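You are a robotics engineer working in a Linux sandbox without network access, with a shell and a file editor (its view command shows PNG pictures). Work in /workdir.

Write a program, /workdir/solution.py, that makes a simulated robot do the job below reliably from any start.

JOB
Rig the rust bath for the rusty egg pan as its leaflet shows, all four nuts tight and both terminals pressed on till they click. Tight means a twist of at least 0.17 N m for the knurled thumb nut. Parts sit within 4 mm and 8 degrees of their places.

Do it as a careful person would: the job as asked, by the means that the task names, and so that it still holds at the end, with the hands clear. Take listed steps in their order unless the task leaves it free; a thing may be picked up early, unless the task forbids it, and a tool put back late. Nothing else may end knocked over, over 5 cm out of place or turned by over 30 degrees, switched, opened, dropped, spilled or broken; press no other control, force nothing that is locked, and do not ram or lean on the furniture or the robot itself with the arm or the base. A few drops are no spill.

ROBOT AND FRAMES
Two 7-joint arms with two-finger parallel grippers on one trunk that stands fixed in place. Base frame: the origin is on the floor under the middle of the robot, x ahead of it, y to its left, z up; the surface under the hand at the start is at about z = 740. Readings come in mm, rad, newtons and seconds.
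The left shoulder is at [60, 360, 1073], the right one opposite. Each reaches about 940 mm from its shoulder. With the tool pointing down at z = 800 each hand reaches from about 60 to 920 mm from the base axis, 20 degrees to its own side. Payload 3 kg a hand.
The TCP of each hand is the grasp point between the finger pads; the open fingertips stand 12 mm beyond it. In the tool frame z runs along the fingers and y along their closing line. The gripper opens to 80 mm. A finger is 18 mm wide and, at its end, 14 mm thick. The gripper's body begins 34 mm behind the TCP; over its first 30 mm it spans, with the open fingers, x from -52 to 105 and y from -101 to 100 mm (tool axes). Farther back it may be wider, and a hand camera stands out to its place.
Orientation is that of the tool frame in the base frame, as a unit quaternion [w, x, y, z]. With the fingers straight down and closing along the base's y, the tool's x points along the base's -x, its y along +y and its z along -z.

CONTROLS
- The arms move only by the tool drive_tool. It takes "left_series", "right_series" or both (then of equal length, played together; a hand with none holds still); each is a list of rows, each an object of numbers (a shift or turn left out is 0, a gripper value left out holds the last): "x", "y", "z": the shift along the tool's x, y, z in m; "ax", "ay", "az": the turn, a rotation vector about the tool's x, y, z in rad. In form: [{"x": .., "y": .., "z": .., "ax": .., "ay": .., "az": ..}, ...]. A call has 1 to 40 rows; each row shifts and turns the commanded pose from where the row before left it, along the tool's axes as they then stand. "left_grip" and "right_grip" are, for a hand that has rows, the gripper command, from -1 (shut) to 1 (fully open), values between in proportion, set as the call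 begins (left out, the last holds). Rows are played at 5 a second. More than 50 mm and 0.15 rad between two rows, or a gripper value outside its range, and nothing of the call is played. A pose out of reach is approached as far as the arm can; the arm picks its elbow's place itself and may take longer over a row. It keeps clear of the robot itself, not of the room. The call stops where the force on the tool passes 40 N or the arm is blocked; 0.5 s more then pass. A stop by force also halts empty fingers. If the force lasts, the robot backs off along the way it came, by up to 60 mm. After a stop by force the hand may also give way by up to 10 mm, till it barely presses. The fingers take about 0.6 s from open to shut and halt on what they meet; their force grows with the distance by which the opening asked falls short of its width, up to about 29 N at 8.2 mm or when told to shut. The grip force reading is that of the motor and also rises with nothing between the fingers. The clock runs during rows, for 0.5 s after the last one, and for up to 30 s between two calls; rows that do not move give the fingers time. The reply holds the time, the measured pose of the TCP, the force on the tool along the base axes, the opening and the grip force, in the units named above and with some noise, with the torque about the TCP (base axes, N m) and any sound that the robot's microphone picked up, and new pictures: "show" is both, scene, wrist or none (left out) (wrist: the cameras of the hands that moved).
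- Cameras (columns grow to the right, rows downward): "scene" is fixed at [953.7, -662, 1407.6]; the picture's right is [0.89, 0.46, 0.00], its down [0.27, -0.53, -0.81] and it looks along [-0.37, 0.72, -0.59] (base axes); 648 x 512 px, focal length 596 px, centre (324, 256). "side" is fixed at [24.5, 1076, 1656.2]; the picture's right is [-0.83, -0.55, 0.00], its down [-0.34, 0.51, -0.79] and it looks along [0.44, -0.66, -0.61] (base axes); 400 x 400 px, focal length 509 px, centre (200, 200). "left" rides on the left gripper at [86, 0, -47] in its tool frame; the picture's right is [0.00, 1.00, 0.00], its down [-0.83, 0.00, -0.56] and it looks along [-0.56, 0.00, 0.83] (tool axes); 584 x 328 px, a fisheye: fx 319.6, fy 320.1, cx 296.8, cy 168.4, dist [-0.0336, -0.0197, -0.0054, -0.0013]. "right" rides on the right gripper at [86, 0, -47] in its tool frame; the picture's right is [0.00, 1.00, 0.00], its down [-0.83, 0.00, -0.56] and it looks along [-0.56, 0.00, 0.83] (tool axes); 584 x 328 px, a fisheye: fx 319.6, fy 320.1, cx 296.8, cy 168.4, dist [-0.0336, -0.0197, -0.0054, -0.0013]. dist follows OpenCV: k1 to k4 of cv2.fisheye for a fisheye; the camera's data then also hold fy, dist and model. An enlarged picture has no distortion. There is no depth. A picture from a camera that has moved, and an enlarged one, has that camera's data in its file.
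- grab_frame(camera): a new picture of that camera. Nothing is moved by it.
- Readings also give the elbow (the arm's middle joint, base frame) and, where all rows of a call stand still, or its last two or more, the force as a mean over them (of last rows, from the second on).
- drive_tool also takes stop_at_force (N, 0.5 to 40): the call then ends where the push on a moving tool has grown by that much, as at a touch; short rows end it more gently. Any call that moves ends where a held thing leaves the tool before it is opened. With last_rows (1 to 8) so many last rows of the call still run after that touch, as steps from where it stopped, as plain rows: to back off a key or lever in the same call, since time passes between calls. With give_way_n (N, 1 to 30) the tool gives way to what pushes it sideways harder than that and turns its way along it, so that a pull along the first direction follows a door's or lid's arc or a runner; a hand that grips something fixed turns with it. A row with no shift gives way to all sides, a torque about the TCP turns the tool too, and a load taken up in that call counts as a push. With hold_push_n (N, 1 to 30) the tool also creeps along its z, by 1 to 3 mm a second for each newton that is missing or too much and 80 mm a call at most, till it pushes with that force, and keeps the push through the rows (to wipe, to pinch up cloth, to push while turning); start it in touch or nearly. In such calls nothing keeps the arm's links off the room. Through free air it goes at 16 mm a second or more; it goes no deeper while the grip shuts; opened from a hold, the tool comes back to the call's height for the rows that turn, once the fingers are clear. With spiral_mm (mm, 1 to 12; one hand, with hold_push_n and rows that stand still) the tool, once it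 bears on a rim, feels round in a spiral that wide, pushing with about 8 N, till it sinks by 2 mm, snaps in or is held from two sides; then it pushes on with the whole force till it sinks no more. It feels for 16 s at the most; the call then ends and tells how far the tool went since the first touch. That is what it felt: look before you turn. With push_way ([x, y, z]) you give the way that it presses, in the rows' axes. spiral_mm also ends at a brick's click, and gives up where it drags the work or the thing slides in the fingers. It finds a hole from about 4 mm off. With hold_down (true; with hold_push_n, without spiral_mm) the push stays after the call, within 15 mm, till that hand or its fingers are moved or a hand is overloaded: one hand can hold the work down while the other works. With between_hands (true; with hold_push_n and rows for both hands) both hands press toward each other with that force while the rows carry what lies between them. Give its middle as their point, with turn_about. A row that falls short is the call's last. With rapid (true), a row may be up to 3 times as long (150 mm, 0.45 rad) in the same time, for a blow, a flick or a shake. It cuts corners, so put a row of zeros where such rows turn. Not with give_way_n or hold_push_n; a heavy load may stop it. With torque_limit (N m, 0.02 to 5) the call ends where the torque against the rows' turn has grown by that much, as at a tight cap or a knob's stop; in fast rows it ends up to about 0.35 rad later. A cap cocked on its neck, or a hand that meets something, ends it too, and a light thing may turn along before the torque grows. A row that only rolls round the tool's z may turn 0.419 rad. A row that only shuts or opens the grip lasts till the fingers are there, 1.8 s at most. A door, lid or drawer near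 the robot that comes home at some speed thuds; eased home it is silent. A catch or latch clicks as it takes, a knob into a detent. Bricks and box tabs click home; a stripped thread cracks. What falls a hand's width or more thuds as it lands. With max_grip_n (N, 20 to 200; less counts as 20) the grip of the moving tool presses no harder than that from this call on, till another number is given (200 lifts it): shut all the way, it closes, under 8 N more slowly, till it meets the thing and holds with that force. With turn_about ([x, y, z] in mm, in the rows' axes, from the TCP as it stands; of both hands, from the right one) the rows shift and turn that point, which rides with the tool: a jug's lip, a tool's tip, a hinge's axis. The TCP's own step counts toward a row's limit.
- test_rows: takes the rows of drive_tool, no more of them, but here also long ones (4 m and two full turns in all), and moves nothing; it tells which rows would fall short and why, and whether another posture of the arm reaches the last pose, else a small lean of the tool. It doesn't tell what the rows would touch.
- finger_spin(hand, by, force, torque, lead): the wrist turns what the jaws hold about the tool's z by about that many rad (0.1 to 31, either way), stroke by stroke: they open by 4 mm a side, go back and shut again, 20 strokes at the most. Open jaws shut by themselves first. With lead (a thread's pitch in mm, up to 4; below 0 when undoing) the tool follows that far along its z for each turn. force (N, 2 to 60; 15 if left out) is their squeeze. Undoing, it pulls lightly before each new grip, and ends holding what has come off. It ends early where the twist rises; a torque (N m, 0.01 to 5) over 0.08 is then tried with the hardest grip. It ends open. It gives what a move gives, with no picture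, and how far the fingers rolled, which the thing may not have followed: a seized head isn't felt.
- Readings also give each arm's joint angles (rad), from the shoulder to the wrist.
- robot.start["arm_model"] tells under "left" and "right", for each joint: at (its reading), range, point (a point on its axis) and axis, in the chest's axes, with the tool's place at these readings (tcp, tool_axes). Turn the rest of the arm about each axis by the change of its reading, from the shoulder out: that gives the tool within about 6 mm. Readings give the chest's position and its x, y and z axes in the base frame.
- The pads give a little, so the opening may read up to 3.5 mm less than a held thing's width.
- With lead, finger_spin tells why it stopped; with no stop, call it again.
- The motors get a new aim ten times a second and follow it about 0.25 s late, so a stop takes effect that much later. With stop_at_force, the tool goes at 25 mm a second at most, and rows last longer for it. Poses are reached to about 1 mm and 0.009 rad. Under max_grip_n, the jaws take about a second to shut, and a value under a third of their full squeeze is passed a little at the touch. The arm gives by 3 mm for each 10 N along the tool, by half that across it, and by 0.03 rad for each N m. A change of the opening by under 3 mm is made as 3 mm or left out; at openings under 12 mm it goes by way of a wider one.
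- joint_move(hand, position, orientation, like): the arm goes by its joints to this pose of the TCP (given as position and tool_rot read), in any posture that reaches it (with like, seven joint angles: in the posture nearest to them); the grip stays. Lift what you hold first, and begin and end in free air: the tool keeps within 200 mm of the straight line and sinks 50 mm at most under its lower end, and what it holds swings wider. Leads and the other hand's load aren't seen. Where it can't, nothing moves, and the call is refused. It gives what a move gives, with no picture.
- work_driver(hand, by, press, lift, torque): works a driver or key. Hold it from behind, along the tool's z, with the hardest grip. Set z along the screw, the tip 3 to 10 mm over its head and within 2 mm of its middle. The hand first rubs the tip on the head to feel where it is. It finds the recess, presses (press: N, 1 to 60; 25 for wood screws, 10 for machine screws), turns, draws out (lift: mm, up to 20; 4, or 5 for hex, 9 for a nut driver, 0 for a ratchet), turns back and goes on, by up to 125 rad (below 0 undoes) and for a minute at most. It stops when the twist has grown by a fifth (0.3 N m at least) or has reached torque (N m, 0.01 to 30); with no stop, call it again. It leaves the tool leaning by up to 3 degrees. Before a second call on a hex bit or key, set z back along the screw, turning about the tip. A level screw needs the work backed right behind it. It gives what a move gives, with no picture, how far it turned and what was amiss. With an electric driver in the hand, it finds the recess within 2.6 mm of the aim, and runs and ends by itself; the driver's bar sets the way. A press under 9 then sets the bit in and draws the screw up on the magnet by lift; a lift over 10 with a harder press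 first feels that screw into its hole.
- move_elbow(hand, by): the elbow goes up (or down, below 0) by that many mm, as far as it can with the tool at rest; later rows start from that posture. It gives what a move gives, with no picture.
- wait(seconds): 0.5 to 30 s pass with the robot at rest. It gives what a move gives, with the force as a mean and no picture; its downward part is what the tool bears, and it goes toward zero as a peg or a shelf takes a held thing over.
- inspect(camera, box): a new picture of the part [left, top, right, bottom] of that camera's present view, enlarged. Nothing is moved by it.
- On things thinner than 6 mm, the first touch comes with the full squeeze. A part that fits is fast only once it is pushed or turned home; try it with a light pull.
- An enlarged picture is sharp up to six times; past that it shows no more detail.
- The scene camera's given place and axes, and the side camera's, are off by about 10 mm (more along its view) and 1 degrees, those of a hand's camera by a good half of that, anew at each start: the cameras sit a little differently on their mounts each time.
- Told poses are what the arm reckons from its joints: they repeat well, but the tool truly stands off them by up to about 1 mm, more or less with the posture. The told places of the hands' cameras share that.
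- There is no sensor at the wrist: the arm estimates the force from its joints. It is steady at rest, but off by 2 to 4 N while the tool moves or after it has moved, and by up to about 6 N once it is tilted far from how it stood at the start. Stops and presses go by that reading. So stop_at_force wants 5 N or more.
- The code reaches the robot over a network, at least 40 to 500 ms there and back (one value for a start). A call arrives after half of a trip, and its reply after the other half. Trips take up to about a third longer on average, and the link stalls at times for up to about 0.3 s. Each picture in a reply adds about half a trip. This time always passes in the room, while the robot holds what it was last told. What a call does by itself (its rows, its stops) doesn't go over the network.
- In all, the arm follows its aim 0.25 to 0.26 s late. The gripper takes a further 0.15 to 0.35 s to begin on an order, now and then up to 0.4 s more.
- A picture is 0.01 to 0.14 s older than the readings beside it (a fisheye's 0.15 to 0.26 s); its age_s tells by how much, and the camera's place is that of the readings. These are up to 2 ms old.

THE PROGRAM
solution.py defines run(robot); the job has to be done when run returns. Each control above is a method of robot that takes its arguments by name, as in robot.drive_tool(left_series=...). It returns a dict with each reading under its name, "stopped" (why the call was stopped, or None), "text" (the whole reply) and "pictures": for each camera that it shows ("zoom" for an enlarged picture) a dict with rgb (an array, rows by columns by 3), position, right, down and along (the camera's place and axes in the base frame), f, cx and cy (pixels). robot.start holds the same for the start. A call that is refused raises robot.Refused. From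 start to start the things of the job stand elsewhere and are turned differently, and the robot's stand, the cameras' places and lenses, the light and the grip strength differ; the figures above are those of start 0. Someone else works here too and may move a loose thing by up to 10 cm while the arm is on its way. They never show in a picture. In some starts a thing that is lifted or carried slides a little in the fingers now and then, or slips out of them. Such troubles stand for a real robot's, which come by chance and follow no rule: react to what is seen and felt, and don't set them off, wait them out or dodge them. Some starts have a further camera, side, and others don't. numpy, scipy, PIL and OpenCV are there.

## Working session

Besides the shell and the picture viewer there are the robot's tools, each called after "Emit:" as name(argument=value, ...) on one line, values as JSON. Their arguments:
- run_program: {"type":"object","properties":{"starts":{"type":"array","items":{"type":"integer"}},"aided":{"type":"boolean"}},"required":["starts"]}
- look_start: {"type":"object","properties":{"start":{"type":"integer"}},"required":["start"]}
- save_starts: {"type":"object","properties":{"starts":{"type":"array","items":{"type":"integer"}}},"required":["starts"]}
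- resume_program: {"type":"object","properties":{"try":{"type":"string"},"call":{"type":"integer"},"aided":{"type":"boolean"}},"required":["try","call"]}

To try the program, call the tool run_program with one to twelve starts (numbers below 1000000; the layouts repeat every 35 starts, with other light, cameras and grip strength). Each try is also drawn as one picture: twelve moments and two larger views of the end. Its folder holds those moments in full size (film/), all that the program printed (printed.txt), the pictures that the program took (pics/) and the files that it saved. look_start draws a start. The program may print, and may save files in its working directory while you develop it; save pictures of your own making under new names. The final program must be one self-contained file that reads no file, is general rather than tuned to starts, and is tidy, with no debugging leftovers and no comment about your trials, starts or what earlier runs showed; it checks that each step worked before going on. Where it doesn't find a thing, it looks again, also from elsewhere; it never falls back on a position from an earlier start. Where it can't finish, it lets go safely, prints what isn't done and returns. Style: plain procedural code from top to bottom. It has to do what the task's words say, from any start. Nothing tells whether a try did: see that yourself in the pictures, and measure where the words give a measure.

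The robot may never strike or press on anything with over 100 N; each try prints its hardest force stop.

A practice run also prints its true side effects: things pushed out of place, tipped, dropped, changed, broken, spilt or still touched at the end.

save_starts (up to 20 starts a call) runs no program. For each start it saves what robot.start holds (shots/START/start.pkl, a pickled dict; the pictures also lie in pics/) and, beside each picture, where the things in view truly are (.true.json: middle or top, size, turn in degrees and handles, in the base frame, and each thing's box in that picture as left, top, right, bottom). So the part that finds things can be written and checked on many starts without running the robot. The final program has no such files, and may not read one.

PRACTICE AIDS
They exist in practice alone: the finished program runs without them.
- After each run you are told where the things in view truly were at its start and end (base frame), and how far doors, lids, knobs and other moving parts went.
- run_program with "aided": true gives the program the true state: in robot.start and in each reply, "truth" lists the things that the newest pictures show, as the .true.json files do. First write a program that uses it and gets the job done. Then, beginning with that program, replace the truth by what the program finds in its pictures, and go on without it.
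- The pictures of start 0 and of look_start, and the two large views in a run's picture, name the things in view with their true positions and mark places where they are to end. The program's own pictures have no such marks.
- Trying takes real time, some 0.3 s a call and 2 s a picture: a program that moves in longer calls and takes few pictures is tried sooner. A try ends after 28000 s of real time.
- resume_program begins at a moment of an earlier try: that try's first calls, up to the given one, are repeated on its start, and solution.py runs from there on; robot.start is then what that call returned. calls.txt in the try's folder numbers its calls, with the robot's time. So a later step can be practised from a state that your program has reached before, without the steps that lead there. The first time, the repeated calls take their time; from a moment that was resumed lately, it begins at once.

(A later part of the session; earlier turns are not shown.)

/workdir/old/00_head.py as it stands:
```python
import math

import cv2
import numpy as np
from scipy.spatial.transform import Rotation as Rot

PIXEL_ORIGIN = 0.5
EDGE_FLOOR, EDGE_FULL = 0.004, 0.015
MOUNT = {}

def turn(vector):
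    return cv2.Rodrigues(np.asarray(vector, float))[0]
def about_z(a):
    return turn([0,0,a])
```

```bash
cd /workdir && cat src/00_head.py src/10_shapes.py src/15_kit.py
```

```text
"""Rigs the rust bath for the egg pan as its leaflet shows.

Lengths are in mm. Poses are 4 x 4 matrices in the tank's frame: the origin lies on the board under the
middle of the tank, x points away from the tank's label, y along the tank to the left, z up.
"""
import itertools
import math

import cv2
import numpy as np
from numpy.linalg import inv, norm
from scipy.spatial.transform import Rotation

OTHER = {'left': 'right', 'right': 'left'}
SIDE = {'left': 1, 'right': -1}

LINK = {}       # the robot itself
NOW = {}        # the newest readings
AIM = {}        # per hand: the commanded pose in the base frame
BASE = {}       # per hand: the tank's frame in the base frame, as that arm reckons it
MOUNT = {}      # per hand: how its camera truly sits off its told place
TINT = {}       # per hand: the board's colour in its camera
PARTS = {}      # per part: its shape, its last known pose and the hand that holds it


class Trouble(Exception):
    """A step did not work."""


# ---------------------------------------------------------------- poses

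def frame(place=(0, 0, 0), turn=(0, 0, 0)):
    pose = np.eye(4)
    pose[:3, :3] = cv2.Rodrigues(np.array(turn, float))[0]
    pose[:3, 3] = place
    return pose


def shift(x=0.0, y=0.0, z=0.0):
    return frame((x, y, z))


def spin(axis, degrees):
    return frame(turn=math.radians(degrees) * np.eye(3)['xyz'.index(axis)])


def apply(pose, points):
    return np.asarray(points, float) @ pose[:3, :3].T + pose[:3, 3]


def placed_at(poses, points):
    return points @ poses[:, :3, :3].transpose(0, 2, 1) + poses[:, None, :3, 3]


def turn_of(pose):
    return Rotation.from_matrix(pose[:3, :3]).as_rotvec()


def unit(vectors):
    return vectors / (norm(vectors, axis=-1, keepdims=True) + 1e-12)


def swing(a, b):
    """The least turn that takes direction a to direction b, as a rotation vector."""
    axis = np.cross(a, b)
    return unit(axis + [1e-12, 0, 0]) * math.atan2(norm(axis), np.dot(a, b))


def tilt_of(pose):
    return math.degrees(math.acos(np.clip(pose[2, 2], -1, 1)))


def downward(place=(0, 0, 0), yaw=0.0, pitch=0.0):
    """A tool pose. At yaw 0 the camera is on the robot's side; pitch lowers the camera's side of the hand."""
    return frame(place) @ spin('z', yaw) @ spin('y', 180 - pitch)


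def lean_and_yaw(hand, pose):
    """Splits a tool's orientation into its lean from the vertical and its yaw within that wrist's range."""
    lean = swing([0, 0, -1], pose[:3, 2])
    level = frame(turn=-lean) @ pose
    least = -180 - 65 * SIDE[hand]
    return lean, (math.degrees(math.atan2(-level[1, 0], -level[0, 0])) - least) % 360 + least
# ---------------------------------------------------------------- shapes
# A shape has solids (pose, half sizes, round or not) and points along its edges.
# An edge point is a row of four vectors: its place, the edge's direction and the normals of the two faces.

def straight_edge(a, b, first, second):
    count = int(np.clip(norm(b - a) / 3, 6, 30))
    places = a + np.linspace(0.1, 0.9, count)[:, None] * (b - a) if count < 10 else np.linspace(a, b, count + 2)[1:-1]
    return np.array([[p, unit(b - a), first, second] for p in places])


def round_edge(radius, z, facing):
    angles = np.linspace(0, 2 * np.pi, int(np.clip(4 * radius, 20, 72)), endpoint=False)
    out = np.column_stack([np.cos(angles), np.sin(angles), 0 * angles])
    return np.array([[radius * n + [0, 0, z], [-n[1], n[0], 0], [0, 0, facing], n] for n in out])


def moved(shape, pose):
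    edges = shape['edges'] @ pose[:3, :3].T
    edges[:, 0] += pose[:3, 3]
    return {'solids': [(pose @ at, half, is_round) for at, half, is_round in shape['solids']], 'edges': edges}


def joined(*shapes):
    return {'solids': [solid for shape in shapes for solid in shape['solids']],
            'edges': np.concatenate([shape['edges'] for shape in shapes])}


def block(x, y, z):
    """A box between the given pairs of limits."""
    low, high = np.sort([x, y, z], axis=1).T.astype(float)
    half, axes, edges = (high - low) / 2, np.eye(3), []
    for k, i, j in itertools.product(range(3), (-1, 1), (-1, 1)):
        first, second = i * axes[k - 1], j * axes[k - 2]
        middle = (first + second) * half
        edges.append(straight_edge(middle - axes[k] * half, middle + axes[k] * half, first, second))
    return moved({'solids': [(np.eye(4), half, False)], 'edges': np.concatenate(edges)}, frame((low + high) / 2))


def rod(diameter, z, x=0.0, y=0.0):
    """An upright cylinder between the given pair of heights."""
    radius, half = diameter / 2, (z[1] - z[0]) / 2
    edges = np.concatenate([round_edge(radius, half, 1), round_edge(radius, -half, -1)])
    return moved({'solids': [(np.eye(4), np.array([radius, radius, half]), True)], 'edges': edges}, shift(x, y, z[0] + half))


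def opening(size, z, x=0.0, y=0.0, facing=1):
    """The rim of a round or rectangular hole in a level face."""
    if np.isscalar(size):
        edges = round_edge(size / 2, 0, facing)
    else:
        corners = np.array([[1, 1, 0], [-1, 1, 0], [-1, -1, 0], [1, -1, 0]]) * [size[0] / 2, size[1] / 2, 0]
        edges = np.concatenate([straight_edge(corners[k - 1], corners[k], [0, 0, facing], [0, 0, facing]) for k in range(4)])
    edges[:, 3] = edges[:, 2]
    return moved({'solids': [], 'edges': edges}, shift(x, y, z))


def mere_bulk(shape):
    return dict(shape, edges=shape['edges'][:0])


def mere_edges(shape, keep=None):
    return {'solids': [], 'edges': shape['edges'] if keep is None else shape['edges'][keep(*shape['edges'][:, 0].T)]}


def around(size, middle=0.0):
    return middle - size / 2, middle + size / 2


def hidden(points, eye, solids, swell=0.0):
    """Which of the points the solids hide from the eye."""
    result = np.zeros(len(points), bool)
    for at, half, is_round in solids:
        half = half + swell
        start = (points - at[:3, 3]) @ at[:3, :3]
        way = (eye - points) @ at[:3, :3] + 1e-9
        first, last = np.sort([(-half - start) / way, (half - start) / way], axis=0)
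        enter, leave = np.maximum(first.max(1), 0), np.minimum(last.min(1), 1)
        if is_round:
            nearest = np.clip(-(start[:, :2] * way[:, :2]).sum(1) / (way[:, :2] ** 2).sum(1), enter, leave)
            leave = np.where(norm(start[:, :2] + nearest[:, None] * way[:, :2], axis=1) < half[0], leave, -1)
        result |= enter < leave
    return result


def inside(points, solids):
    return hidden(points, points, solids)


def skin(solids, spacing):
    """Points all over the faces of the solids."""
    found = []
    for (at, half, is_round), k in itertools.product(solids, range(3)):
        lines = [np.linspace(-size, size, 2 if j == k else int(2 * size / spacing) + 2) for j, size in enumerate(half)]
        points = np.stack(np.meshgrid(*lines), -1).reshape(-1, 3)
        if is_round:
            points[:, :2] = unit(points[:, :2]) * np.abs(points[:, :2]).max(1, keepdims=True)
        found.append(apply(at, points))
    return np.concatenate(found)


def apart(shape, first, second):
    """How far the shape's points lie apart at the two poses, at the most."""
    return norm(apply(first, shape['edges'][:, 0]) - apply(second, shape['edges'][:, 0]), axis=1).max()
# ---------------------------------------------------------------- the kit and the hand

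RIM = 120.0
CORNERS = [(58, 90), (-58, 90), (58, -90), (-58, -90)]
SIGNS = (1, -1)

TANK_BODY = block(around(158.2), around(232.1), (6, RIM))
TANK_RIM = mere_edges(TANK_BODY, lambda x, y, z: (z > RIM - 1) & (abs(x) > 23))
TANK = joined(
    TANK_RIM,
    mere_edges(opening((148.5, 222), RIM), lambda x, y, z: (abs(y) < 75)),
    *[opening((23.7, 23.7), RIM, x, y) for x, y in CORNERS],
    *[opening((15, 15), RIM - 2.6, x, y) for x, y in CORNERS],
    *[mere_edges(opening((40, 15.4), RIM, 0, s * 116), lambda x, y, z: abs(y) > 123) for s in SIGNS],
    *[mere_bulk(block((s * 74.3, s * 79), around(232), (0, RIM))) for s in SIGNS],
    *[mere_bulk(block(around(158), (s * 111, s * 116), (0, RIM))) for s in SIGNS])
TANK_FITTINGS = joined(block(around(166), around(242), (0, 6)), *[block((s * 11, s * 14.5), around(104), (0, 60)) for s in SIGNS],
                       *[block(around(23.7, x), around(23.7, y), (90, RIM - 3.5)) for x, y in CORNERS])

TOLD_CAMERA = shift(85.7, 0, -47.1) @ spin('y', -34.21) @ spin('z', 90)
PAD = joined(*[{'solids': [], 'edges': straight_edge(np.array(a), np.array(b), first, second)} for a, b, first, second in (
    ((8.7, 9.4, -4.5), (8.7, 9.4, 9.5), (1, 0, 0), (0, 1, 0)),
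    ((8.7, 8.5, 9.9), (8.7, 1, 9.9), (1, 0, 0), (0, 0, 1)),
    ((-8, 8.75, -5), (8, 8.75, -5), (0, 0, -1), (0, 1, 1)),
    ((-8.7, 2.5, -5.35), (-8.7, 8, -5.35), (0, 0, -1), (-1, 0, 0)))])
FINGER = joined(block(around(17.4), (0, 13.5), (-5, 12)), block(around(19), (3, 19), (-14, -5)), block(around(21), (3, 26), (-36, -14)))
PALM = joined(block(around(39), around(202), (-62, -34)), block(around(49), around(202), (-135, -62)),
              block(around(62), around(80), (-110, -78)), block((-52, -25), around(38), (-82, -45)),
              moved(block(around(25), around(44), around(25)), shift(86.3, 0, -65.5) @ spin('y', -34)),
              moved(block(around(60), around(16), around(9)), shift(53, 0, -82) @ spin('y', -21)),
              block(around(70), (-90, 0), (-152, -105)), rod(90, (-165, -105)), rod(120, (-300, -165)))


def both_fingers(shape, width):
    one = moved(shape, shift(y=width / 2))
    return joined(one, moved(one, np.diag([1.0, -1, 1, 1])))


PAN = joined(moved(joined(rod(99, around(19)), opening(93, -9.5, facing=-1)), shift(z=49.3) @ spin('y', 90)),
             mere_edges(moved(rod(16.6, around(8)), shift(z=163.2) @ spin('y', 90)), lambda x, y, z: z > 163),
             mere_edges(block(around(8), around(16.6), (98, 163)), lambda x, y, z: abs(z - 130.5) < 32),
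             mere_bulk(block(around(8), around(16.6), (97, 168))))
SCREEN = block(around(3), around(220), (0, 124))
ANODE = joined(block(around(14), around(14), (0, 132)), rod(6, (132, 146.5)))
BRIDGE = joined(block(around(32), around(250), (0, 12)), opening((14, 24), 12), opening(18, 12, y=-59.5), opening(7, 12, y=-59.5),
                *[opening(8.3, 12, y=s * 116) for s in SIGNS])
SHORT_LINK, LONG_LINK = (joined(block(around(16), around(2 * half + 18), (0, 3)), *[opening(9, 3, y=s * half) for s in SIGNS])
                         for half in (58, 90))
TERMINAL_LINK = joined(LONG_LINK, rod(14, (3, 5.5)), rod(8, (5.5, 17.5)))
THERMOMETER = joined(rod(24, (68, 81)), rod(3.6, (5, 68)), mere_bulk(rod(1.5, (0, 5))))
NUT = joined(rod(25.5, (5, 16)), rod(14, (0, 5)), opening(8, 16), opening(8, 0, facing=-1))
RED_CAP = joined(rod(19, (0, 20.4)), mere_bulk(rod(15, (20, 21.8))), opening(16, 21.8), opening(4, 21.8), opening(9.5, 0, facing=-1))
BLACK_CAP = joined(block(around(16.2), around(25.6), (0, 22)), opening(4, 22), opening((11.5, 20.5), 0, facing=-1),
                   mere_edges(block(around(16.2), around(25.6), (0, 14)), lambda x, y, z: z > 13.9))
POST = joined(rod(20, (-72, 0)), opening(7.5, 0))
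```

```bash
cd /workdir && cat src/25_world.py src/30_motion.py
```

```text
# ---------------------------------------------------------------- what stands on the table

TABLE = -12.0
TABLE_EDGE = -140
MAP_CORNER = np.array([-500, -800])
BOARD = block((-115, 240), (-415, 415), (TABLE, 0))
RACKS = joined(
    block((15, 55), (-374.5, -160), (0, 30)),
    block((123, 157), (-275, -175), (0, 50)),
    *[mere_bulk(block((133, 222), (s * 68, s * 85), (0, 28))) for s in SIGNS],
    *[mere_bulk(block((-102, 148), around(6, 275 + s * 40), (0, 14))) for s in SIGNS],
    mere_bulk(TANK_FITTINGS))
CLUTTER = joined(
    block((-108, 184), (-790, -445), (TABLE, 18)),
    rod(40, (TABLE, 73), 240, -449),
    block((212, 490), (-790, -490), (TABLE, 130)),
    block((300, 490), (-490, -367), (TABLE, 20)),
    block((251, 490), (-342, -47), (TABLE, 27)),
    block((320, 490), (-330, -40), (TABLE, 55)),
    block((-110, 490), (437, 790), (TABLE, 40)),
    block((235, 490), (445, 790), (TABLE, 90)),
    block((266, 490), (-15, 420), (TABLE, 15)),
    *[block((280 + 20 * k, 490), (-10, 420), (TABLE, 40 + 40 * k)) for k in range(8)])
POST_TOP = shift(140, -335, 72)
ROOMY_SPOTS = [(-50, -230, 0), (-50, -300, 0), (35, -267.5, 30), (35, -322.5, 30), (-50, -365, 0)]


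def lay_out_kit():
    """Lists the parts in the leaflet's order.

    A part waits at `pose`, belongs at `seat`, which `base` carries, and comes clear of it `entry` mm higher up.
    It is seated in the grip `hold`, `width` wide. If it lies so that this grip is not to be had, it is taken
    at one of its `pinches` (height, axis, width) and set upright at its `stand`, where it may `sway` about x
    and y. `turns` counts its like sides.
    """
    def add(name, shape, seat, pose=None, **facts):
        PARTS[name] = dict(shape=shape, seat=seat, pose=pose, hand=None, done=False, base=None, small=pose is None,
                           taker='right', stand=POST_TOP if pose is None else pose, sway=(0.002, 0.002), turns=1, pinches=[])
        PARTS[name].update(facts)

    for name, shape in (('tank', TANK), ('racks', RACKS), ('clutter', mere_bulk(CLUTTER))):
        add(name, shape, np.eye(4), np.eye(4), done=True)
    add('post', POST, POST_TOP, POST_TOP, done=True)
    add('pan', PAN, shift(z=17), shift(140, -225, 3), colour='rust', entry=58, sway=(0.03, 0.03), hold=downward((0, 0, 164)), width=16.6)
    for k, (x, seat) in enumerate(((148, -33), (203, 33)), 1):
        add(f'screen {k}', SCREEN, shift(seat, 0, 14), shift(x), colour='grey', entry=114, sway=(0.002, 0.03), taker='left', turns=2,
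            hold=downward((0, 45, 118), -90), width=3)
    for k, (x, y) in enumerate(CORNERS, 1):
        add(f'anode {k}', ANODE, shift(x, y, 14), shift(35, -130 - 55 * k), colour='grey', entry=114, sway=(0.03, 0.03), turns=4,
            hold=downward((0, 0, 126)), width=14)
    add('bridge', BRIDGE, shift(z=RIM), shift(127, 275, 14), colour='rust', entry=76, taker='left',
        hold=downward((0, -45, 16), -90), width=32)
    add('thermometer', THERMOMETER, shift(0, -59.5, 64), colour='grey', entry=74, base='bridge', turns=36, stand=POST_TOP @ shift(z=-68),
        hold=downward((0, 0, 83)), width=24, pinches=[(74.5, 'y', 24), (15, 'y', 3.6), (50, 'y', 3.6)])
    link = dict(colour='rust', entry=21, taker='left', turns=2, hold=downward((0, 24, 7.5), -90, 15), width=16)
    for k, (x, y) in enumerate(((-80, 90), (-32, -90)), 1):
        add(f'short link {k}', SHORT_LINK, shift(0, y, 146) @ spin('z', 90), shift(x, 275, 14), **link)
    add('long link', LONG_LINK, shift(58, 0, 149), shift(16, 275, 14), **link)
    add('terminal link', TERMINAL_LINK, shift(-58, 0, 149), shift(64, 275, 14), **link)
    for k, (x, y) in enumerate(CORNERS, 1):
        add(f'nut {k}', NUT, shift(x, y, 152), colour='brass', entry=15, base=f'anode {k}', turns=36,
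            hold=downward((0, 0, 16)), width=25.5, pinches=[(10.5, 'y', 25.5), (8, 'z', 16)])
    add('black cap', BLACK_CAP, shift(z=174), colour='black', entry=21, base='pan', turns=2,
        hold=downward((0, 0, 18), 90), width=16.2, pinches=[(12, 'x', 16.2), (12, 'y', 25.6), (11, 'z', 22)])
    add('red cap', RED_CAP, shift(-58, 0, 154.5), colour='red', entry=19, base='terminal link', turns=36,
        hold=downward((0, 0, 18)), width=19, pinches=[(12, 'y', 19), (11, 'z', 22)])


def pose_of(name):
    part = PARTS[name]
    return tool(part['hand']) @ part['grip'] if part['hand'] else part['pose']


def solids_of(names):
    return [solid for name in names if pose_of(name) is not None for solid in moved(PARTS[name]['shape'], pose_of(name))['solids']]


def among(view, *left_out):
    """The view with all that may hide the named parts."""
    return dict(view, blockers=view['blockers'] + solids_of(name for name in PARTS if name not in left_out))


def height_map(*left_out):
    """How high things stand, mm by mm, without the named parts and those in the hands."""
    lying = solids_of(name for name, part in PARTS.items() if name not in left_out and not part['hand'])
    heights = np.full((1600, 1000), TABLE, np.float32)
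    heights[:, :TABLE_EDGE - 5 - MAP_CORNER[0]] = -100
    for points in sorted((skin([solid], solid[1].max() / 3) for solid in BOARD['solids'] + lying), key=lambda points: points[:, 2].max()):
        cv2.fillConvexPoly(heights, cv2.convexHull(np.rint(points[:, :2] - MAP_CORNER).astype(np.int32)), float(points[:, 2].max()))
    return heights


def swollen(heights, margin):
    return cv2.dilate(heights, cv2.getStructuringElement(cv2.MORPH_ELLIPSE, (2 * margin + 1,) * 2))


def over(points, heights):
    """How high each point is over the map."""
    cells = np.clip(np.rint(points[..., :2] - MAP_CORNER).astype(int), 0, np.array(heights.shape[::-1]) - 1)
    return points[..., 2] - heights[cells[..., 1], cells[..., 0]]
# ---------------------------------------------------------------- moving and looking

def call(control, **arguments):
    reply = getattr(LINK['robot'], control)(**arguments)
    NOW.update({key: value for key, value in reply.items() if key != 'pictures'})
    return reply


def told_pose(hand):
    w, x, y, z = NOW[hand + '_tool_rot']
    return frame(NOW[hand + '_position'], Rotation.from_quat([x, y, z, w]).as_rotvec())


def tool(hand):
    return inv(BASE[hand]) @ told_pose(hand)


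def aimed(hand):
    return inv(BASE[hand]) @ AIM[hand]


def width(hand):
    return NOW[hand + '_gripper_width']


def hand_shape(hand, whole=True):
    fingers = both_fingers(FINGER, width(hand))
    return moved(joined(fingers, PALM) if whole else fingers, tool(hand))


def poses_between(hand, start, goal, step):
    """The poses on the straight way, a row apart; the wrist turns the way round that stays within its range."""
    (lean0, yaw0), (lean1, yaw1) = lean_and_yaw(hand, start), lean_and_yaw(hand, goal)
    angle = norm(lean1 - lean0) + math.radians(abs(yaw1 - yaw0))
    count = max(1, math.ceil(max(norm(goal[:3, 3] - start[:3, 3]) / step, angle / min(0.14, step / 100))))
    return [frame((1 - t) * start[:3, 3] + t * goal[:3, 3], (1 - t) * lean0 + t * lean1) @ downward(yaw=(1 - t) * yaw0 + t * yaw1)
            for t in np.arange(1, count + 1) / count]


def rows_for(start, poses):
    steps = [inv(a) @ b for a, b in zip([start] + poses, poses)]
    return [dict(zip(('x', 'y', 'z', 'ax', 'ay', 'az'), map(float, [*step[:3, 3] / 1000, *turn_of(step)]))) for step in steps]


def path_through(hand, goals, step):
    """The base-frame poses of the rows that lead through the goals, with a row of rest at each."""
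    poses = [AIM[hand]]
    for goal in goals:
        poses += poses_between(hand, poses[-1], BASE[hand] @ goal, step)
        poses.append(poses[-1])
    return poses[1:]


def move(hand, *goals, step=45.0, opening=None, **options):
    """Drives through the goals. Gives True where nothing stopped the hand."""
    if opening is not None:
        options[hand + '_grip'] = float(np.clip(opening / 40 - 1, -1, 1))
    poses = path_through(hand, goals, step)
    for first in range(0, len(poses), 40):
        batch = poses[first:first + 40]
        reply = call('drive_tool', **{hand + '_series': rows_for(AIM[hand], batch)}, **options)
        AIM[hand] = told_pose(hand)
        miss = inv(batch[-1]) @ AIM[hand]
        if reply['stopped'] or norm(miss[:3, 3]) > 12:
            return False
        # The motors' aims are coarse: a small miss says little about the commanded pose.
        AIM[hand] = AIM[hand] @ inv(frame(np.clip(0.75 * miss[:3, 3], -0.55, 0.55), np.clip(0.75 * turn_of(miss), -0.005, 0.005)))
    return True


def must_move(hand, *goals, **options):
    if not move(hand, *goals, **options):
        raise Trouble(f'the {hand} hand was stopped on its way')


def set_opening(hand, opening):
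    call('drive_tool', **{hand + '_series': [{'z': 0.0}], hand + '_grip': float(np.clip(opening / 40 - 1, -1, 1))})


def reachable(hand, *goals):
    poses = [AIM[hand]]
    for goal in goals:
        poses += poses_between(hand, poses[-1], BASE[hand] @ goal, 150)[2::3] + [BASE[hand] @ goal]
    try:
        return 'every row is in reach' in call('test_rows', **{hand + '_series': rows_for(poses[0], poses[1:])})['text']
    except LINK['robot'].Refused:
        return False


def at_height(pose, z):
    return shift(z=z - pose[2, 3]) @ pose


def route(hand, start, goal, opening=80):
    """The way to the goal: up till the hand and its load clear everything on the way, across and down."""
    load = [solid for part in PARTS.values() if part['hand'] == hand for solid in moved(part['shape'], part['grip'])['solids']]
    points = skin(both_fingers(FINGER, opening)['solids'] + PALM['solids'] + load, 12)
    heights = np.maximum(swollen(height_map(), 18), 85) + 18
    level = max(pose[2, 3] - over(apply(pose, points), heights).min() for pose in [start] + poses_between(hand, start, goal, 20))
    return [at_height(pose, level) for pose in (start, goal) if pose[2, 3] < level - 1] + [goal]


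def travel(hand, goal, **options):
    must_move(hand, *route(hand, aimed(hand), goal), **options)


def viewpoint(point, distance, yaw, pitch):
    """The tool pose that has the point in the middle of the hand camera's picture."""
    return downward(point, yaw, pitch) @ inv(frame(apply(TOLD_CAMERA, (0, 0, distance))))


def look(hand, point=None, size=0.0):
    """An enlarged picture of that hand's camera: `size` mm round the point, or else the widest square."""
    half, middle = 164, np.array([297, 164])
    if point is not None:
        camera = dict(LINK['lens'][hand], pose=tool(hand) @ MOUNT[hand] @ TOLD_CAMERA)
        half = int(np.clip(camera['f'] * math.atan2(size / 2, norm(point - camera['pose'][:3, 3])), 40, 164))
        middle = np.clip(project(camera, point), half, [584 - half, 328 - half]).astype(int)
    box = [int(v) for v in (*(middle - half), *(middle + half))]
    return make_view(call('inspect', camera=hand, box=box)['pictures']['zoom'], hand)
```

```bash
cd /workdir && cat src/50_planning.py src/55_locating.py
```

```text
# ---------------------------------------------------------------- choosing grips and places

GAP = 9.0
CLOSING = {'x': [spin('z', 90)], 'y': [np.eye(4)], 'z': [spin('x', 90), spin('x', -90)]}
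RANDOM = np.random.default_rng(0)


def turned(pose, count, rest=np.eye(4)):
    return np.array([pose @ spin('z', 360 * k / count) @ rest for k in range(count)])


def room_in(heights):
    """The height map widened by each of the margins that a hand wants."""
    return {margin: swollen(heights, margin) for margin in (2, 4, 5, 7, 8, 11)}


def awkwardness(hand, poses, size, room):
    """For each tool pose: how slanted the hand is and how near it comes to things; infinite where it can't be."""
    lean, roll = np.degrees(np.arccos(np.clip(-poses[:, 2, 2], -1, 1))), np.abs(poses[:, 2, 1])
    yaw = np.arctan2(-poses[:, 0, 1], poses[:, 1, 1]) + SIDE[hand] * math.radians(60)
    costs = (lean / 45) ** 2 + 4 * roll - 0.3 * np.cos(yaw) + RANDOM.uniform(0.3, 0.4, len(poses))
    costs[(lean > 92) | (roll > 0.25)] = np.inf
    fingers = both_fingers(FINGER, size)['solids'] + both_fingers(FINGER, size + GAP)['solids']
    for points, extra in ((skin(fingers, 6), 0), (skin(PALM['solids'], 13), 3)):
        for some in np.array_split(np.flatnonzero(np.isfinite(costs)), len(poses) // 500 + 1):
            placed = placed_at(poses[some], points)
            for margin, above, fine in ((2, 1, np.inf), (4, 1.8, 1.5), (8, 2.4, 0.6)):
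                costs[some] += np.where(over(placed, room[margin + extra]).min(1) < above + extra, fine, 0)
    return costs


def first_reachable(hand, poses, costs, missed):
    """The index of the cheapest pose that the hand can get to, or None. Poses out of reach are noted in `missed`."""
    for index in np.argsort(costs)[:np.isfinite(costs).sum()]:
        pose = poses[index]
        if any(norm(turn_of(inv(other) @ pose)) < 0.3 and norm(other[:3, 3] - pose[:3, 3]) < 25 for other in missed):
            continue
        if reachable(hand, *route(hand, aimed(hand), pose)):
            return index
        missed.append(pose)
    return None


def holds_of(name):
    """The ways to pinch the part, each with its width and a cost for being off the middle of the pads."""
    body = skin(PARTS[name]['shape']['solids'], 3)
    found = []
    for height, axis, size in PARTS[name]['pinches']:
        hand = joined(both_fingers(FINGER, size + 1), PALM)['solids']
        for closing, angle, back, side in itertools.product(CLOSING[axis], range(0, 360, 10), (0, 4, 7.5), (0, -4, 4)):
            hold = shift(z=height) @ closing @ spin('y', angle) @ shift(side, 0, -back)
            if not inside(apply(inv(hold), body), hand).any():
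                found.append((hold, size, (back / 8) ** 2 + (side / 4) ** 2))
    return found


def places_for(name):
    """Where the part may go next, from the seat to a mere roomy spot: its poses there and the holds that will do."""
    part = PARTS[name]
    yield turned(part['seat'], part['turns']), [(part['hold'], part['width'], 0)], True
    holds, body = holds_of(name), skin(part['shape']['solids'], 4)
    if apart(part['shape'], part['pose'], part['stand']) > 40 or tilt_of(part['pose']) > 10:
        yield turned(part['stand'], 36 if part['small'] else part['turns']), holds, False
    heights = swollen(height_map(name), 6)
    lying = [spin(axis, 90 * sign) for axis in ('y' if part['turns'] > 4 else 'yx') for sign in SIGNS]
    for sides, spot in itertools.product(([np.eye(4)], lying) if part['stand'] is POST_TOP else (lying,), ROOMY_SPOTS):
        sides = [side @ frame(-heart_of(name)) for side in sides]
        poses = np.concatenate([turned(frame(spot) @ shift(z=-apply(side, body)[:, 2].min()), 18, side) for side in sides])
        if norm(apply(part['pose'], heart_of(name)) - spot) > 40:
            yield poses[over(placed_at(poses, body), heights).min(1) > -0.5], holds, False


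def costs_of(hand, poses, holds, room):
    """The tool poses for each hold on each of the part's poses, and their awkwardness."""
    tools = poses[None] @ np.array([hold for hold, _, _ in holds])[:, None]
    sizes, costs = np.array([size for _, size, _ in holds]), np.zeros(tools.shape[:2])
    for size in set(sizes):
        costs[sizes == size] = awkwardness(hand, tools[sizes == size].reshape(-1, 4, 4), size, room).reshape(-1, len(poses))
    return tools, costs


def plan(name):
    """How the part is to be taken, if it can be: the hold, its width, the poses that it can go to and whether those are its seat."""
    part = PARTS[name]
    hand, room, missed = part['taker'], room_in(height_map(name)), []
    twins = turned(part['pose'], part['turns'])
    known = {}
    for targets, holds, is_seat in places_for(name):
        if is_seat not in known:
            known[is_seat] = costs_of(hand, twins, holds, room)
        picks, pick_costs = known[is_seat]
        usable = np.flatnonzero(np.isfinite(pick_costs.min(1)))
        if not len(usable) or not len(targets):
            continue
        puts, put_costs = costs_of(hand, targets, [holds[k] for k in usable], room)
        totals = pick_costs.min(1)[usable] + put_costs.min(1) + [holds[k][2] for k in usable]
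        for row in np.argsort(totals)[:np.isfinite(totals).sum()]:
            twin = first_reachable(hand, picks[usable[row]], pick_costs[usable[row]], missed)
            if twin is not None and first_reachable(hand, puts[row], put_costs[row], missed) is not None:
                part['pose'] = twins[twin]
                return *holds[usable[row]][:2], targets, is_seat
    return None


def plan_drag(name):
    """A tool pose with the shut fingertips on the part's top, and a shift that takes the part to where it can be pinched."""
    part = PARTS[name]
    hand, pose, room = part['taker'], part['pose'], room_in(height_map(name))
    heart, body = apply(pose, heart_of(name)), apply(pose, skin(part['shape']['solids'], 3))
    poses = np.array([downward((*heart[:2], body[:, 2].max()), yaw, pitch) @ shift(-7.5 * np.sign(pitch), 0, -12)
                      for yaw in range(0, 360, 10) for pitch in (0, 15, -15, 30, -30, -45)])
    rolls = part['turns'] > 4 and tilt_of(pose) > 20
    ways = [sign * unit(pose[:3, 2] * [1, 1, 0]) for sign in SIGNS] if rolls else turned(np.eye(4), 12)[:, :3, 0]
    holds = [hold for hold in holds_of(name) if 0.3 < hold[2] < 0.9]
    ground, options = height_map(name), []
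    for way in (length * direction for direction in ways for length in (15, 28, 42, 60)):
        stages = np.linspace(0.25, 1, 4)[:, None] * way
        underfoot = over(heart + 1.2 * stages, ground) - over(heart, ground)
        if over(body + stages[:, None], room[2]).min() < -3 or underfoot.max() > 3:
            continue
        costs = np.max([awkwardness(hand, frame(share * way) @ poses, -GAP / 2, room) for share in (0, 0.5, 1)], axis=0)
        after = costs_of(hand, frame(way) @ turned(pose, part['turns']), holds, room)[1].min() if np.isfinite(costs.min()) else np.inf
        options += [(cost + after + norm(way) / 30, start, way) for cost, start in zip(costs, poses)]
    best = first_reachable(hand, [start for _, start, _ in options], np.array([cost for cost, _, _ in options]), [])
    if best is None:
        raise Trouble(f'the {hand} hand cannot get at the {name}')
    return options[best][1:]


def easiest(name, targets):
    """Of the poses for the held part, the one that suits the hand best."""
    hand = PARTS[name]['hand']
    poses = targets @ inv(PARTS[name]['grip'])
    best = first_reachable(hand, poses, awkwardness(hand, poses, PARTS[name]['size'], room_in(height_map())), [])
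    if best is None:
        raise Trouble(f'the {name} cannot be set down as it is held')
    return targets[best]
# ---------------------------------------------------------------- looking for the parts

def middle_and_size(name, pose):
    points = apply(pose, PARTS[name]['shape']['edges'][:, 0])
    return (points.min(0) + points.max(0)) / 2, norm(np.ptp(points, axis=0))


def look_at(hand, name, pose):
    middle, size = middle_and_size(name, pose)
    return look(hand, middle, size + 50)


def close_ups(hand, name, pose):
    """Two pictures from different sides of the place where the part is thought to be."""
    place = apply(pose, heart_of(name))
    size = 2 * norm(PARTS[name]['shape']['edges'][:, 0] - heart_of(name), axis=1).max() + 40
    park(OTHER[hand])
    poses = np.array([viewpoint(place, max(190, size) + more, yaw, pitch)
                      for more in (0, 50, 110, 180) for yaw in range(0, 360, 20) for pitch in (0, -16)])
    eyes = (poses @ TOLD_CAMERA)[:, :3, 3]
    ways = unit(eyes - place)
    marks = place + [[x, y, 4] for x in (-9, 0, 9) for y in (-9, 0, 9)]
    others = solids_of(other for other in PARTS if other != name and other not in loose_parts())
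    covered = hidden(np.tile(marks, (len(poses), 1)), np.repeat(eyes, len(marks), axis=0), others, 3).reshape(len(poses), -1).mean(1)
    costs = awkwardness(hand, poses, 80 - GAP, room_in(swollen(height_map(name), 10) + 15)) + norm(eyes - place, axis=1) / 60 + 8 * covered
    views, missed = [], []
    for _ in range(2):
        best = first_reachable(hand, poses, costs, missed)
        if best is None:
            raise Trouble(f'the {hand} hand cannot get a view of the {name}')
        travel(hand, poses[best], opening=80)
        views.append(look(hand, place, size))
        costs = costs + 12 * np.abs(ways @ ways[best] - 0.65)
    return views


def survey(yaws):
    """Pictures of all the board from above."""
    views = []
    for hand in ('left', 'right'):
        park(OTHER[hand])
        for x, y in ((-90, 140), (160, 140), (160, 290), (-90, 290)):
            poses = np.array([viewpoint((x, SIDE[hand] * y, 0), 380, -SIDE[hand] * yaw, pitch) for pitch in (-32, -18, 0) for yaw in yaws])
            best = first_reachable(hand, poses, np.arange(len(poses)), [])
            if best is not None:
                travel(hand, poses[best], opening=80)
                views.append(look(hand))
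    return views


def sightings(name, views):
    """Rough poses of what looks like the part in the views, the likeliest first."""
    scored = []
    for view in views:
        for place in blobs(view, name):
            cues = [cue_for(view, name)]
            pose = likely_poses(name, [view], cues, place)[0]
            scored.append((overlap(name, [view], cues, pose) * (1 if in_picture(view, project(view, place), 25) else 0.5), pose))
    found = []
    for score, pose in sorted(scored, key=lambda entry: -entry[0]):
        if score > 0.15 and all(norm(apply(pose, heart_of(name)) - apply(other, heart_of(name))) > 19 for other in found):
            found.append(pose)
    return found


def guesses_for(name):
    """Where to look for the part: where it was last, then wherever a survey shows its like. Notes the other loose parts too."""
    if PARTS[name]['pose'] is not None:
        yield PARTS[name]['pose']
    for yaws in ((90, 140, 30), (20, 160, 90)):
        views, seen = survey(yaws), {}
        for other in [name] + [loose for loose in loose_parts() if loose != name]:
            kind = other.rstrip(' 1234')
            if kind not in seen:
                seen[kind] = sightings(other, views)
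                if other == name:
                    guesses = seen[kind][:5]
            PARTS[other]['pose'] = seen[kind].pop(0) if seen[kind] else None
        yield from guesses
    yield PARTS[name]['stand']


def examine(name, guess, other_hand):
    """Looks closely at a small or strayed part. Gives its pose, or None where it isn't there."""
    part = PARTS[name]
    place = apply(guess, heart_of(name))
    part['taker'] = 'left' if (place[1] > 60) != other_hand else 'right'
    views = close_ups(part['taker'], name, guess)
    if norm(guess[:3, 3] - part['stand'][:3, 3]) < 6:
        pose, quality = refined(name, views, guess)
        return pose if quality > 0.35 and tilt_of(pose) < 10 else None
    pose, cover, quality = search_pose(name, views, place)
    if norm(apply(pose, heart_of(name)) - place) > 14 and cover > 0.3:
        pose, cover, quality = search_pose(name, close_ups(part['taker'], name, pose), apply(pose, heart_of(name)))
    return pose if cover > 0.3 and quality > 0.35 else None


def check_rack(name):
    """Looks at a large part's rack. Gives its pose, or None where it isn't there."""
    part = PARTS[name]
    middle, size = middle_and_size(name, part['stand'])
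    travel(part['taker'], viewpoint(middle, max(1.15 * size, 230), 0, -10), opening=80)
    pose, quality = fit_part(name, [look_at(part['taker'], name, part['stand'])], part['stand'],
                             (3, 3, 0.4, *part['sway'], 0.04), (6, 4, 3, 2, 1, 1))
    return pose if quality > 0.35 else None


def locate(name, other_hand):
    part = PARTS[name]
    for guess in guesses_for(name):
        pose = examine(name, guess, other_hand)
        if pose is not None:
            break
    else:
        part['pose'] = None
        raise Trouble(f'the {name} was not found')
    part['pose'] = pose
    for other in loose_parts():
        if other != name and PARTS[other]['pose'] is not None and norm(
                apply(PARTS[other]['pose'], heart_of(other)) - apply(pose, heart_of(name))) < 13:
            PARTS[other]['pose'] = None


def measure_post():
    post = PARTS['post']
    pose, quality = fit_part('post', close_ups('right', 'post', POST_TOP), POST_TOP, (2, 2, 1, 0, 0, 0))
    if quality > 0.35:
        post['pose'] = pose
```

```bash
cd /workdir && cat src/60_handling.py src/70_job.py
```

```text
# ---------------------------------------------------------------- taking parts and setting them down

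def take(name, hold, size):
    part = PARTS[name]
    hand = part['taker']
    travel(hand, shift(z=35) @ part['pose'] @ hold, opening=size + (GAP if part['pinches'] else 20))
    pivot = frame(apply(part['pose'], heart_of(name))) if part['small'] else part['pose']
    pose, quality = fit_part(name, [look(hand)], part['pose'], (0.8, 0.8, 0.2, *np.divide(part['sway'], 3), 0.015), pivot=pivot)
    if quality < 0.25:
        raise Trouble(f'the {name} is no longer where it was')
    goal = pose @ hold
    must_move(hand, shift(z=25) @ goal, goal, step=8, stop_at_force=10)
    set_opening(hand, 0)
    if abs(width(hand) - size) > 2.5:
        raise Trouble(f'the {name} is not between the fingers')
    miss = (inv(tool(hand)) @ goal)[:3, 3] * [1, 0, 1]
    part.update(hand=hand, size=size, grip=frame(miss) @ inv(hold), pose=pose)
    must_move(hand, frame(45 * (pose[:3, 2] if tilt_of(pose) < 10 else np.array([0, 0, 1]))) @ aimed(hand), step=15)


def drag(name):
    """Draws a part that the fingers can't get round into the open, with the shut fingertips on its top."""
    hand = PARTS[name]['taker']
    start, way = plan_drag(name)
    travel(hand, shift(z=15) @ start, opening=0)
    if move(hand, shift(z=-6) @ start, step=3, stop_at_force=5):
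        raise Trouble(f'the {name} is no longer where it was')
    pressed = shift(z=-2) @ tool(hand)
    move(hand, pressed, frame(way) @ pressed, step=4)
    must_move(hand, shift(z=40) @ aimed(hand), step=15)
    PARTS[name]['pose'] = frame(way) @ PARTS[name]['pose']


def let_go(name, gap):
    part = PARTS[name]
    hand, pose = part['hand'], pose_of(name)
    set_opening(hand, width(hand) + gap)
    part.update(hand=None, pose=pose)
    must_move(hand, shift(z=60) @ aimed(hand), step=15)


def regauge(name):
    """Measures with the hand's own camera how the held part sits in the fingers."""
    part = PARTS[name]
    now = tool(part['hand'])
    pivot = now @ frame(apply(part['grip'], heart_of(name)))
    pose, quality = fit_part(name, [look(part['hand'])], pose_of(name), (1, 0.2, 0.7, 0.002, 0.02, 0.002), pivot=pivot)
    if quality > 0.3:
        part['grip'] = inv(now) @ pose


def put_down(name, targets):
    """Sets the held part down at one of the poses, feeling about where it should sink into something and does not."""
    part = PARTS[name]
    hand = part['hand']
    target = easiest(name, targets)
    if norm(target[:2, 3] - POST_TOP[:2, 3]) < 1:
        target = PARTS['post']['pose'] @ inv(POST_TOP) @ target
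    points = apply(target, skin(part['shape']['solids'], 4))
    above = 8 - min(0, over(points, height_map()).min())
    travel(hand, shift(z=above) @ target @ inv(part['grip']))
    regauge(name)
    goal = target @ inv(part['grip'])
    across = np.append(unit(goal[:2, 1]), 0)
    for along, aside in ((0, 0), (3, 0), (-3, 0), (0, 3), (0, -3), (6, 0), (-6, 0), (3, 3), (-3, 3), (3, -3), (-3, -3)):
        off = frame(along * np.cross(across, (0, 0, 1)) + aside * across)
        must_move(hand, shift(z=above) @ off @ goal, step=10)
        move(hand, shift(z=-2) @ off @ goal, step=4, stop_at_force=7)
        if tool(hand)[2, 3] < goal[2, 3] + 4:
            return let_go(name, GAP)
        must_move(hand, at_height(aimed(hand), goal[2, 3] + above), step=10)
    raise Trouble(f'the {name} does not go down where it is to stand')


# ---------------------------------------------------------------- seating parts on the tank

def registered(view):
    """The view with the arm's error taken out, by where it shows the tank."""
    tank, _ = fit_part('tank', [view], np.eye(4), (0.8, 0.8, 0.8, 0, 0, 0.003), (2.5, 1.5, 1, 1), shift(z=RIM))
    return dict(view, pose=inv(tank) @ view['pose'], error=inv(tank))


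def watch_tank(hand):
    """Puts the idle hand where its camera sees the work on the tank."""
    for yaw in (65, 80, 95):
        goal = viewpoint((0, 0, 185), 400, -SIDE[hand] * yaw, 25)
        if norm(aimed(hand)[:3, 3] - goal[:3, 3]) < 5:
            return
        if reachable(hand, *route(hand, aimed(hand), goal)):
            return travel(hand, goal, opening=80)
    raise Trouble(f'the {hand} hand cannot get a view of the tank')


def work_views(name, hand):
    """The working hand's picture and, for a large part, the idle hand's."""
    views = [look(hand)] + ([] if PARTS[name]['small'] else [look_at(OTHER[hand], name, pose_of(name))])
    return [registered(view) for view in views]


def gauge(name):
    """Measures how the held part sits in the fingers. Gives the views and the arm's error against the tank."""
    part = PARTS[name]
    views = work_views(name, part['hand'])
    true_tool = views[0]['error'] @ tool(part['hand'])
    spread = (1.5, 0.3, 1, 0.004, 0.03, 0.004) if part['small'] else (3, 0.4, 3, 0.004, 0.05, 0.004)
    pose, quality = fit_part(name, views, true_tool @ part['grip'], spread, pivot=true_tool)
    part['grip'] = inv(true_tool) @ pose
    return views, views[0]['error']


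def refit(name, views):
    """Measures anew where a seated part stands in its play. Gives how it is off its seat."""
    part = PARTS[name]
    pose, quality = fit_part(name, views, part['pose'], (0.5, 0.5, 0.2, 0.006, 0.006, 0.01), (3, 2, 1, 1))
    if quality > 0.3:
        part['pose'] = pose
    return part['pose'] @ inv(part['seat'])


def way_in(name, seat, views):
    """The poses that the part has to pass, from just over its seat down."""
    part = PARTS[name]
    if part['base']:
        seat = frame(apply(refit(part['base'], views), seat[:3, 3]) - seat[:3, 3]) @ seat
    hover = shift(z=part['entry']) @ seat
    if name != 'bridge':
        return [hover, seat]
    hover = shift(*apply(refit('pan', views), (0, 0, 188))[:2]) @ hover
    return [hover, shift(z=-25) @ hover, shift(z=25) @ seat, seat]


def line_up(name, seat):
    """Brings the held part over its seat. Gives the tool's goals from there down."""
    part = PARTS[name]
    hand = part['hand']
    for _ in range(4):
        views, error = gauge(name)
        poses = [inv(error) @ pose for pose in way_in(name, seat, views)]
        off = apart(part['shape'], pose_of(name), at_height(poses[0], pose_of(name)[2, 3]))
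        must_move(hand, poses[0] @ inv(part['grip']), step=10)
        if off < 4:
            break
    steady = aimed(hand)
    steady[:3, 3] = -tool(hand)[:3, :3] @ part['grip'][:3, 3]
    return [frame(pose[:3, 3]) @ steady for pose in poses]


def lower_onto(name, seat, proud):
    """Lowers the held part till it is in its seat, but for `proud` mm."""
    part = PARTS[name]
    hand = part['hand']
    travel(hand, shift(z=part['entry'] + 5) @ seat @ inv(part['grip']))
    for force in (8, 14, 14, 18, 18):
        goals = line_up(name, seat)
        move(hand, *goals[:-1], shift(z=-2.5) @ goals[-1], step=4, stop_at_force=force)
        _, error = gauge(name)
        if apart(part['shape'], error @ pose_of(name), shift(z=proud) @ seat) < (5 if not proud else 2.5):
            return
        must_move(hand, at_height(aimed(hand), goals[0][2, 3]), step=10)
    raise Trouble(f'the {name} does not go down onto its seat')


def screw_down(name):
    part = PARTS[name]
    hand, grip = part['hand'], part['grip']
    for _ in range(6):
        reply = call('finger_spin', hand=hand, by=31, force=15, torque=0.27, lead=1.0)
        AIM[hand] = told_pose(hand)
        if 'rose to the torque' in reply['text']:
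            return


def press_on(name):
    hand = PARTS[name]['hand']
    reply = call('drive_tool', **{hand + '_series': [{'z': 0.0}] * 15}, hold_push_n=28)
    AIM[hand] = told_pose(hand)


def seat_part(name, seat):
    part = PARTS[name]
    hand = part['hand']
    if 'nut' in name:
        lower_onto(name, seat, 5.5)
        screw_down(name)
    elif 'cap' in name:
        lower_onto(name, seat, 5)
        press_on(name)
    else:
        lower_onto(name, seat, 0)
    let_go(name, 6)
    part['pose'], quality = fit_part(name, work_views(name, hand), seat, (1.5, 1.5, 1, 0.02, 0.02, 0.02))
    part['done'] = True
# ---------------------------------------------------------------- the job

def advance(name, failures):
    """Takes the part one step nearer to its seat: into the open, to a better stand or onto the seat itself."""
    part = PARTS[name]
    if part['small']:
        locate(name, other_hand=failures in (2, 4))
        way = plan(name)
    else:
        watch_tank(OTHER[part['taker']])
        part['pose'] = check_rack(name)
        if part['pose'] is None:
            raise Trouble(f'the {name} is not in its rack')
        way = part['hold'], part['width'], None, True
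    if way is None:
        return drag(name)
    hold, size, targets, is_seat = way
    take(name, hold, size)
    if is_seat:
        seat_part(name, part['seat'] if targets is None else easiest(name, targets))
    else:
        put_down(name, targets)


def recover(name):
    """Gets the hand clear after a step that failed. A part that is still held goes back to its stand."""
    part = PARTS[name]
    hand = part['taker']
    if abs(width(hand) - part.get('size', 0)) > 2.5:
        part['hand'] = None
    if not part['hand']:
        set_opening(hand, max(width(hand), part.get('size', 0)) + GAP)
    move(hand, shift(z=40) @ tool(hand), step=15)
    if part['hand']:
        put_down(name, turned(part['stand'], 36 if part['small'] else 1))


def install(name):
    failures = 0
    for _ in range(12):
        try:
            advance(name, failures)
        except Trouble as trouble:
            print(f'Trying again: {trouble}.')
            failures += 1
            recover(name)
        if PARTS[name]['done']:
            return
        if failures > 5:
            break
    raise Trouble(f'the {name} could not be fitted')


def run(robot):
    lay_out_kit()
    try:
        find_tank(robot)
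        for name in [name for name, part in PARTS.items() if not part['done']]:
            if name == 'thermometer':
                measure_post()
            install(name)
    except (Trouble, robot.Refused) as trouble:
        print(f'Stopping: {trouble}.')
    for hand in BASE:
        park(hand)
    undone = [name for name, part in PARTS.items() if not part['done']]
    print('Not done: ' + ', '.join(undone) if undone else 'The rust bath is rigged.')
```

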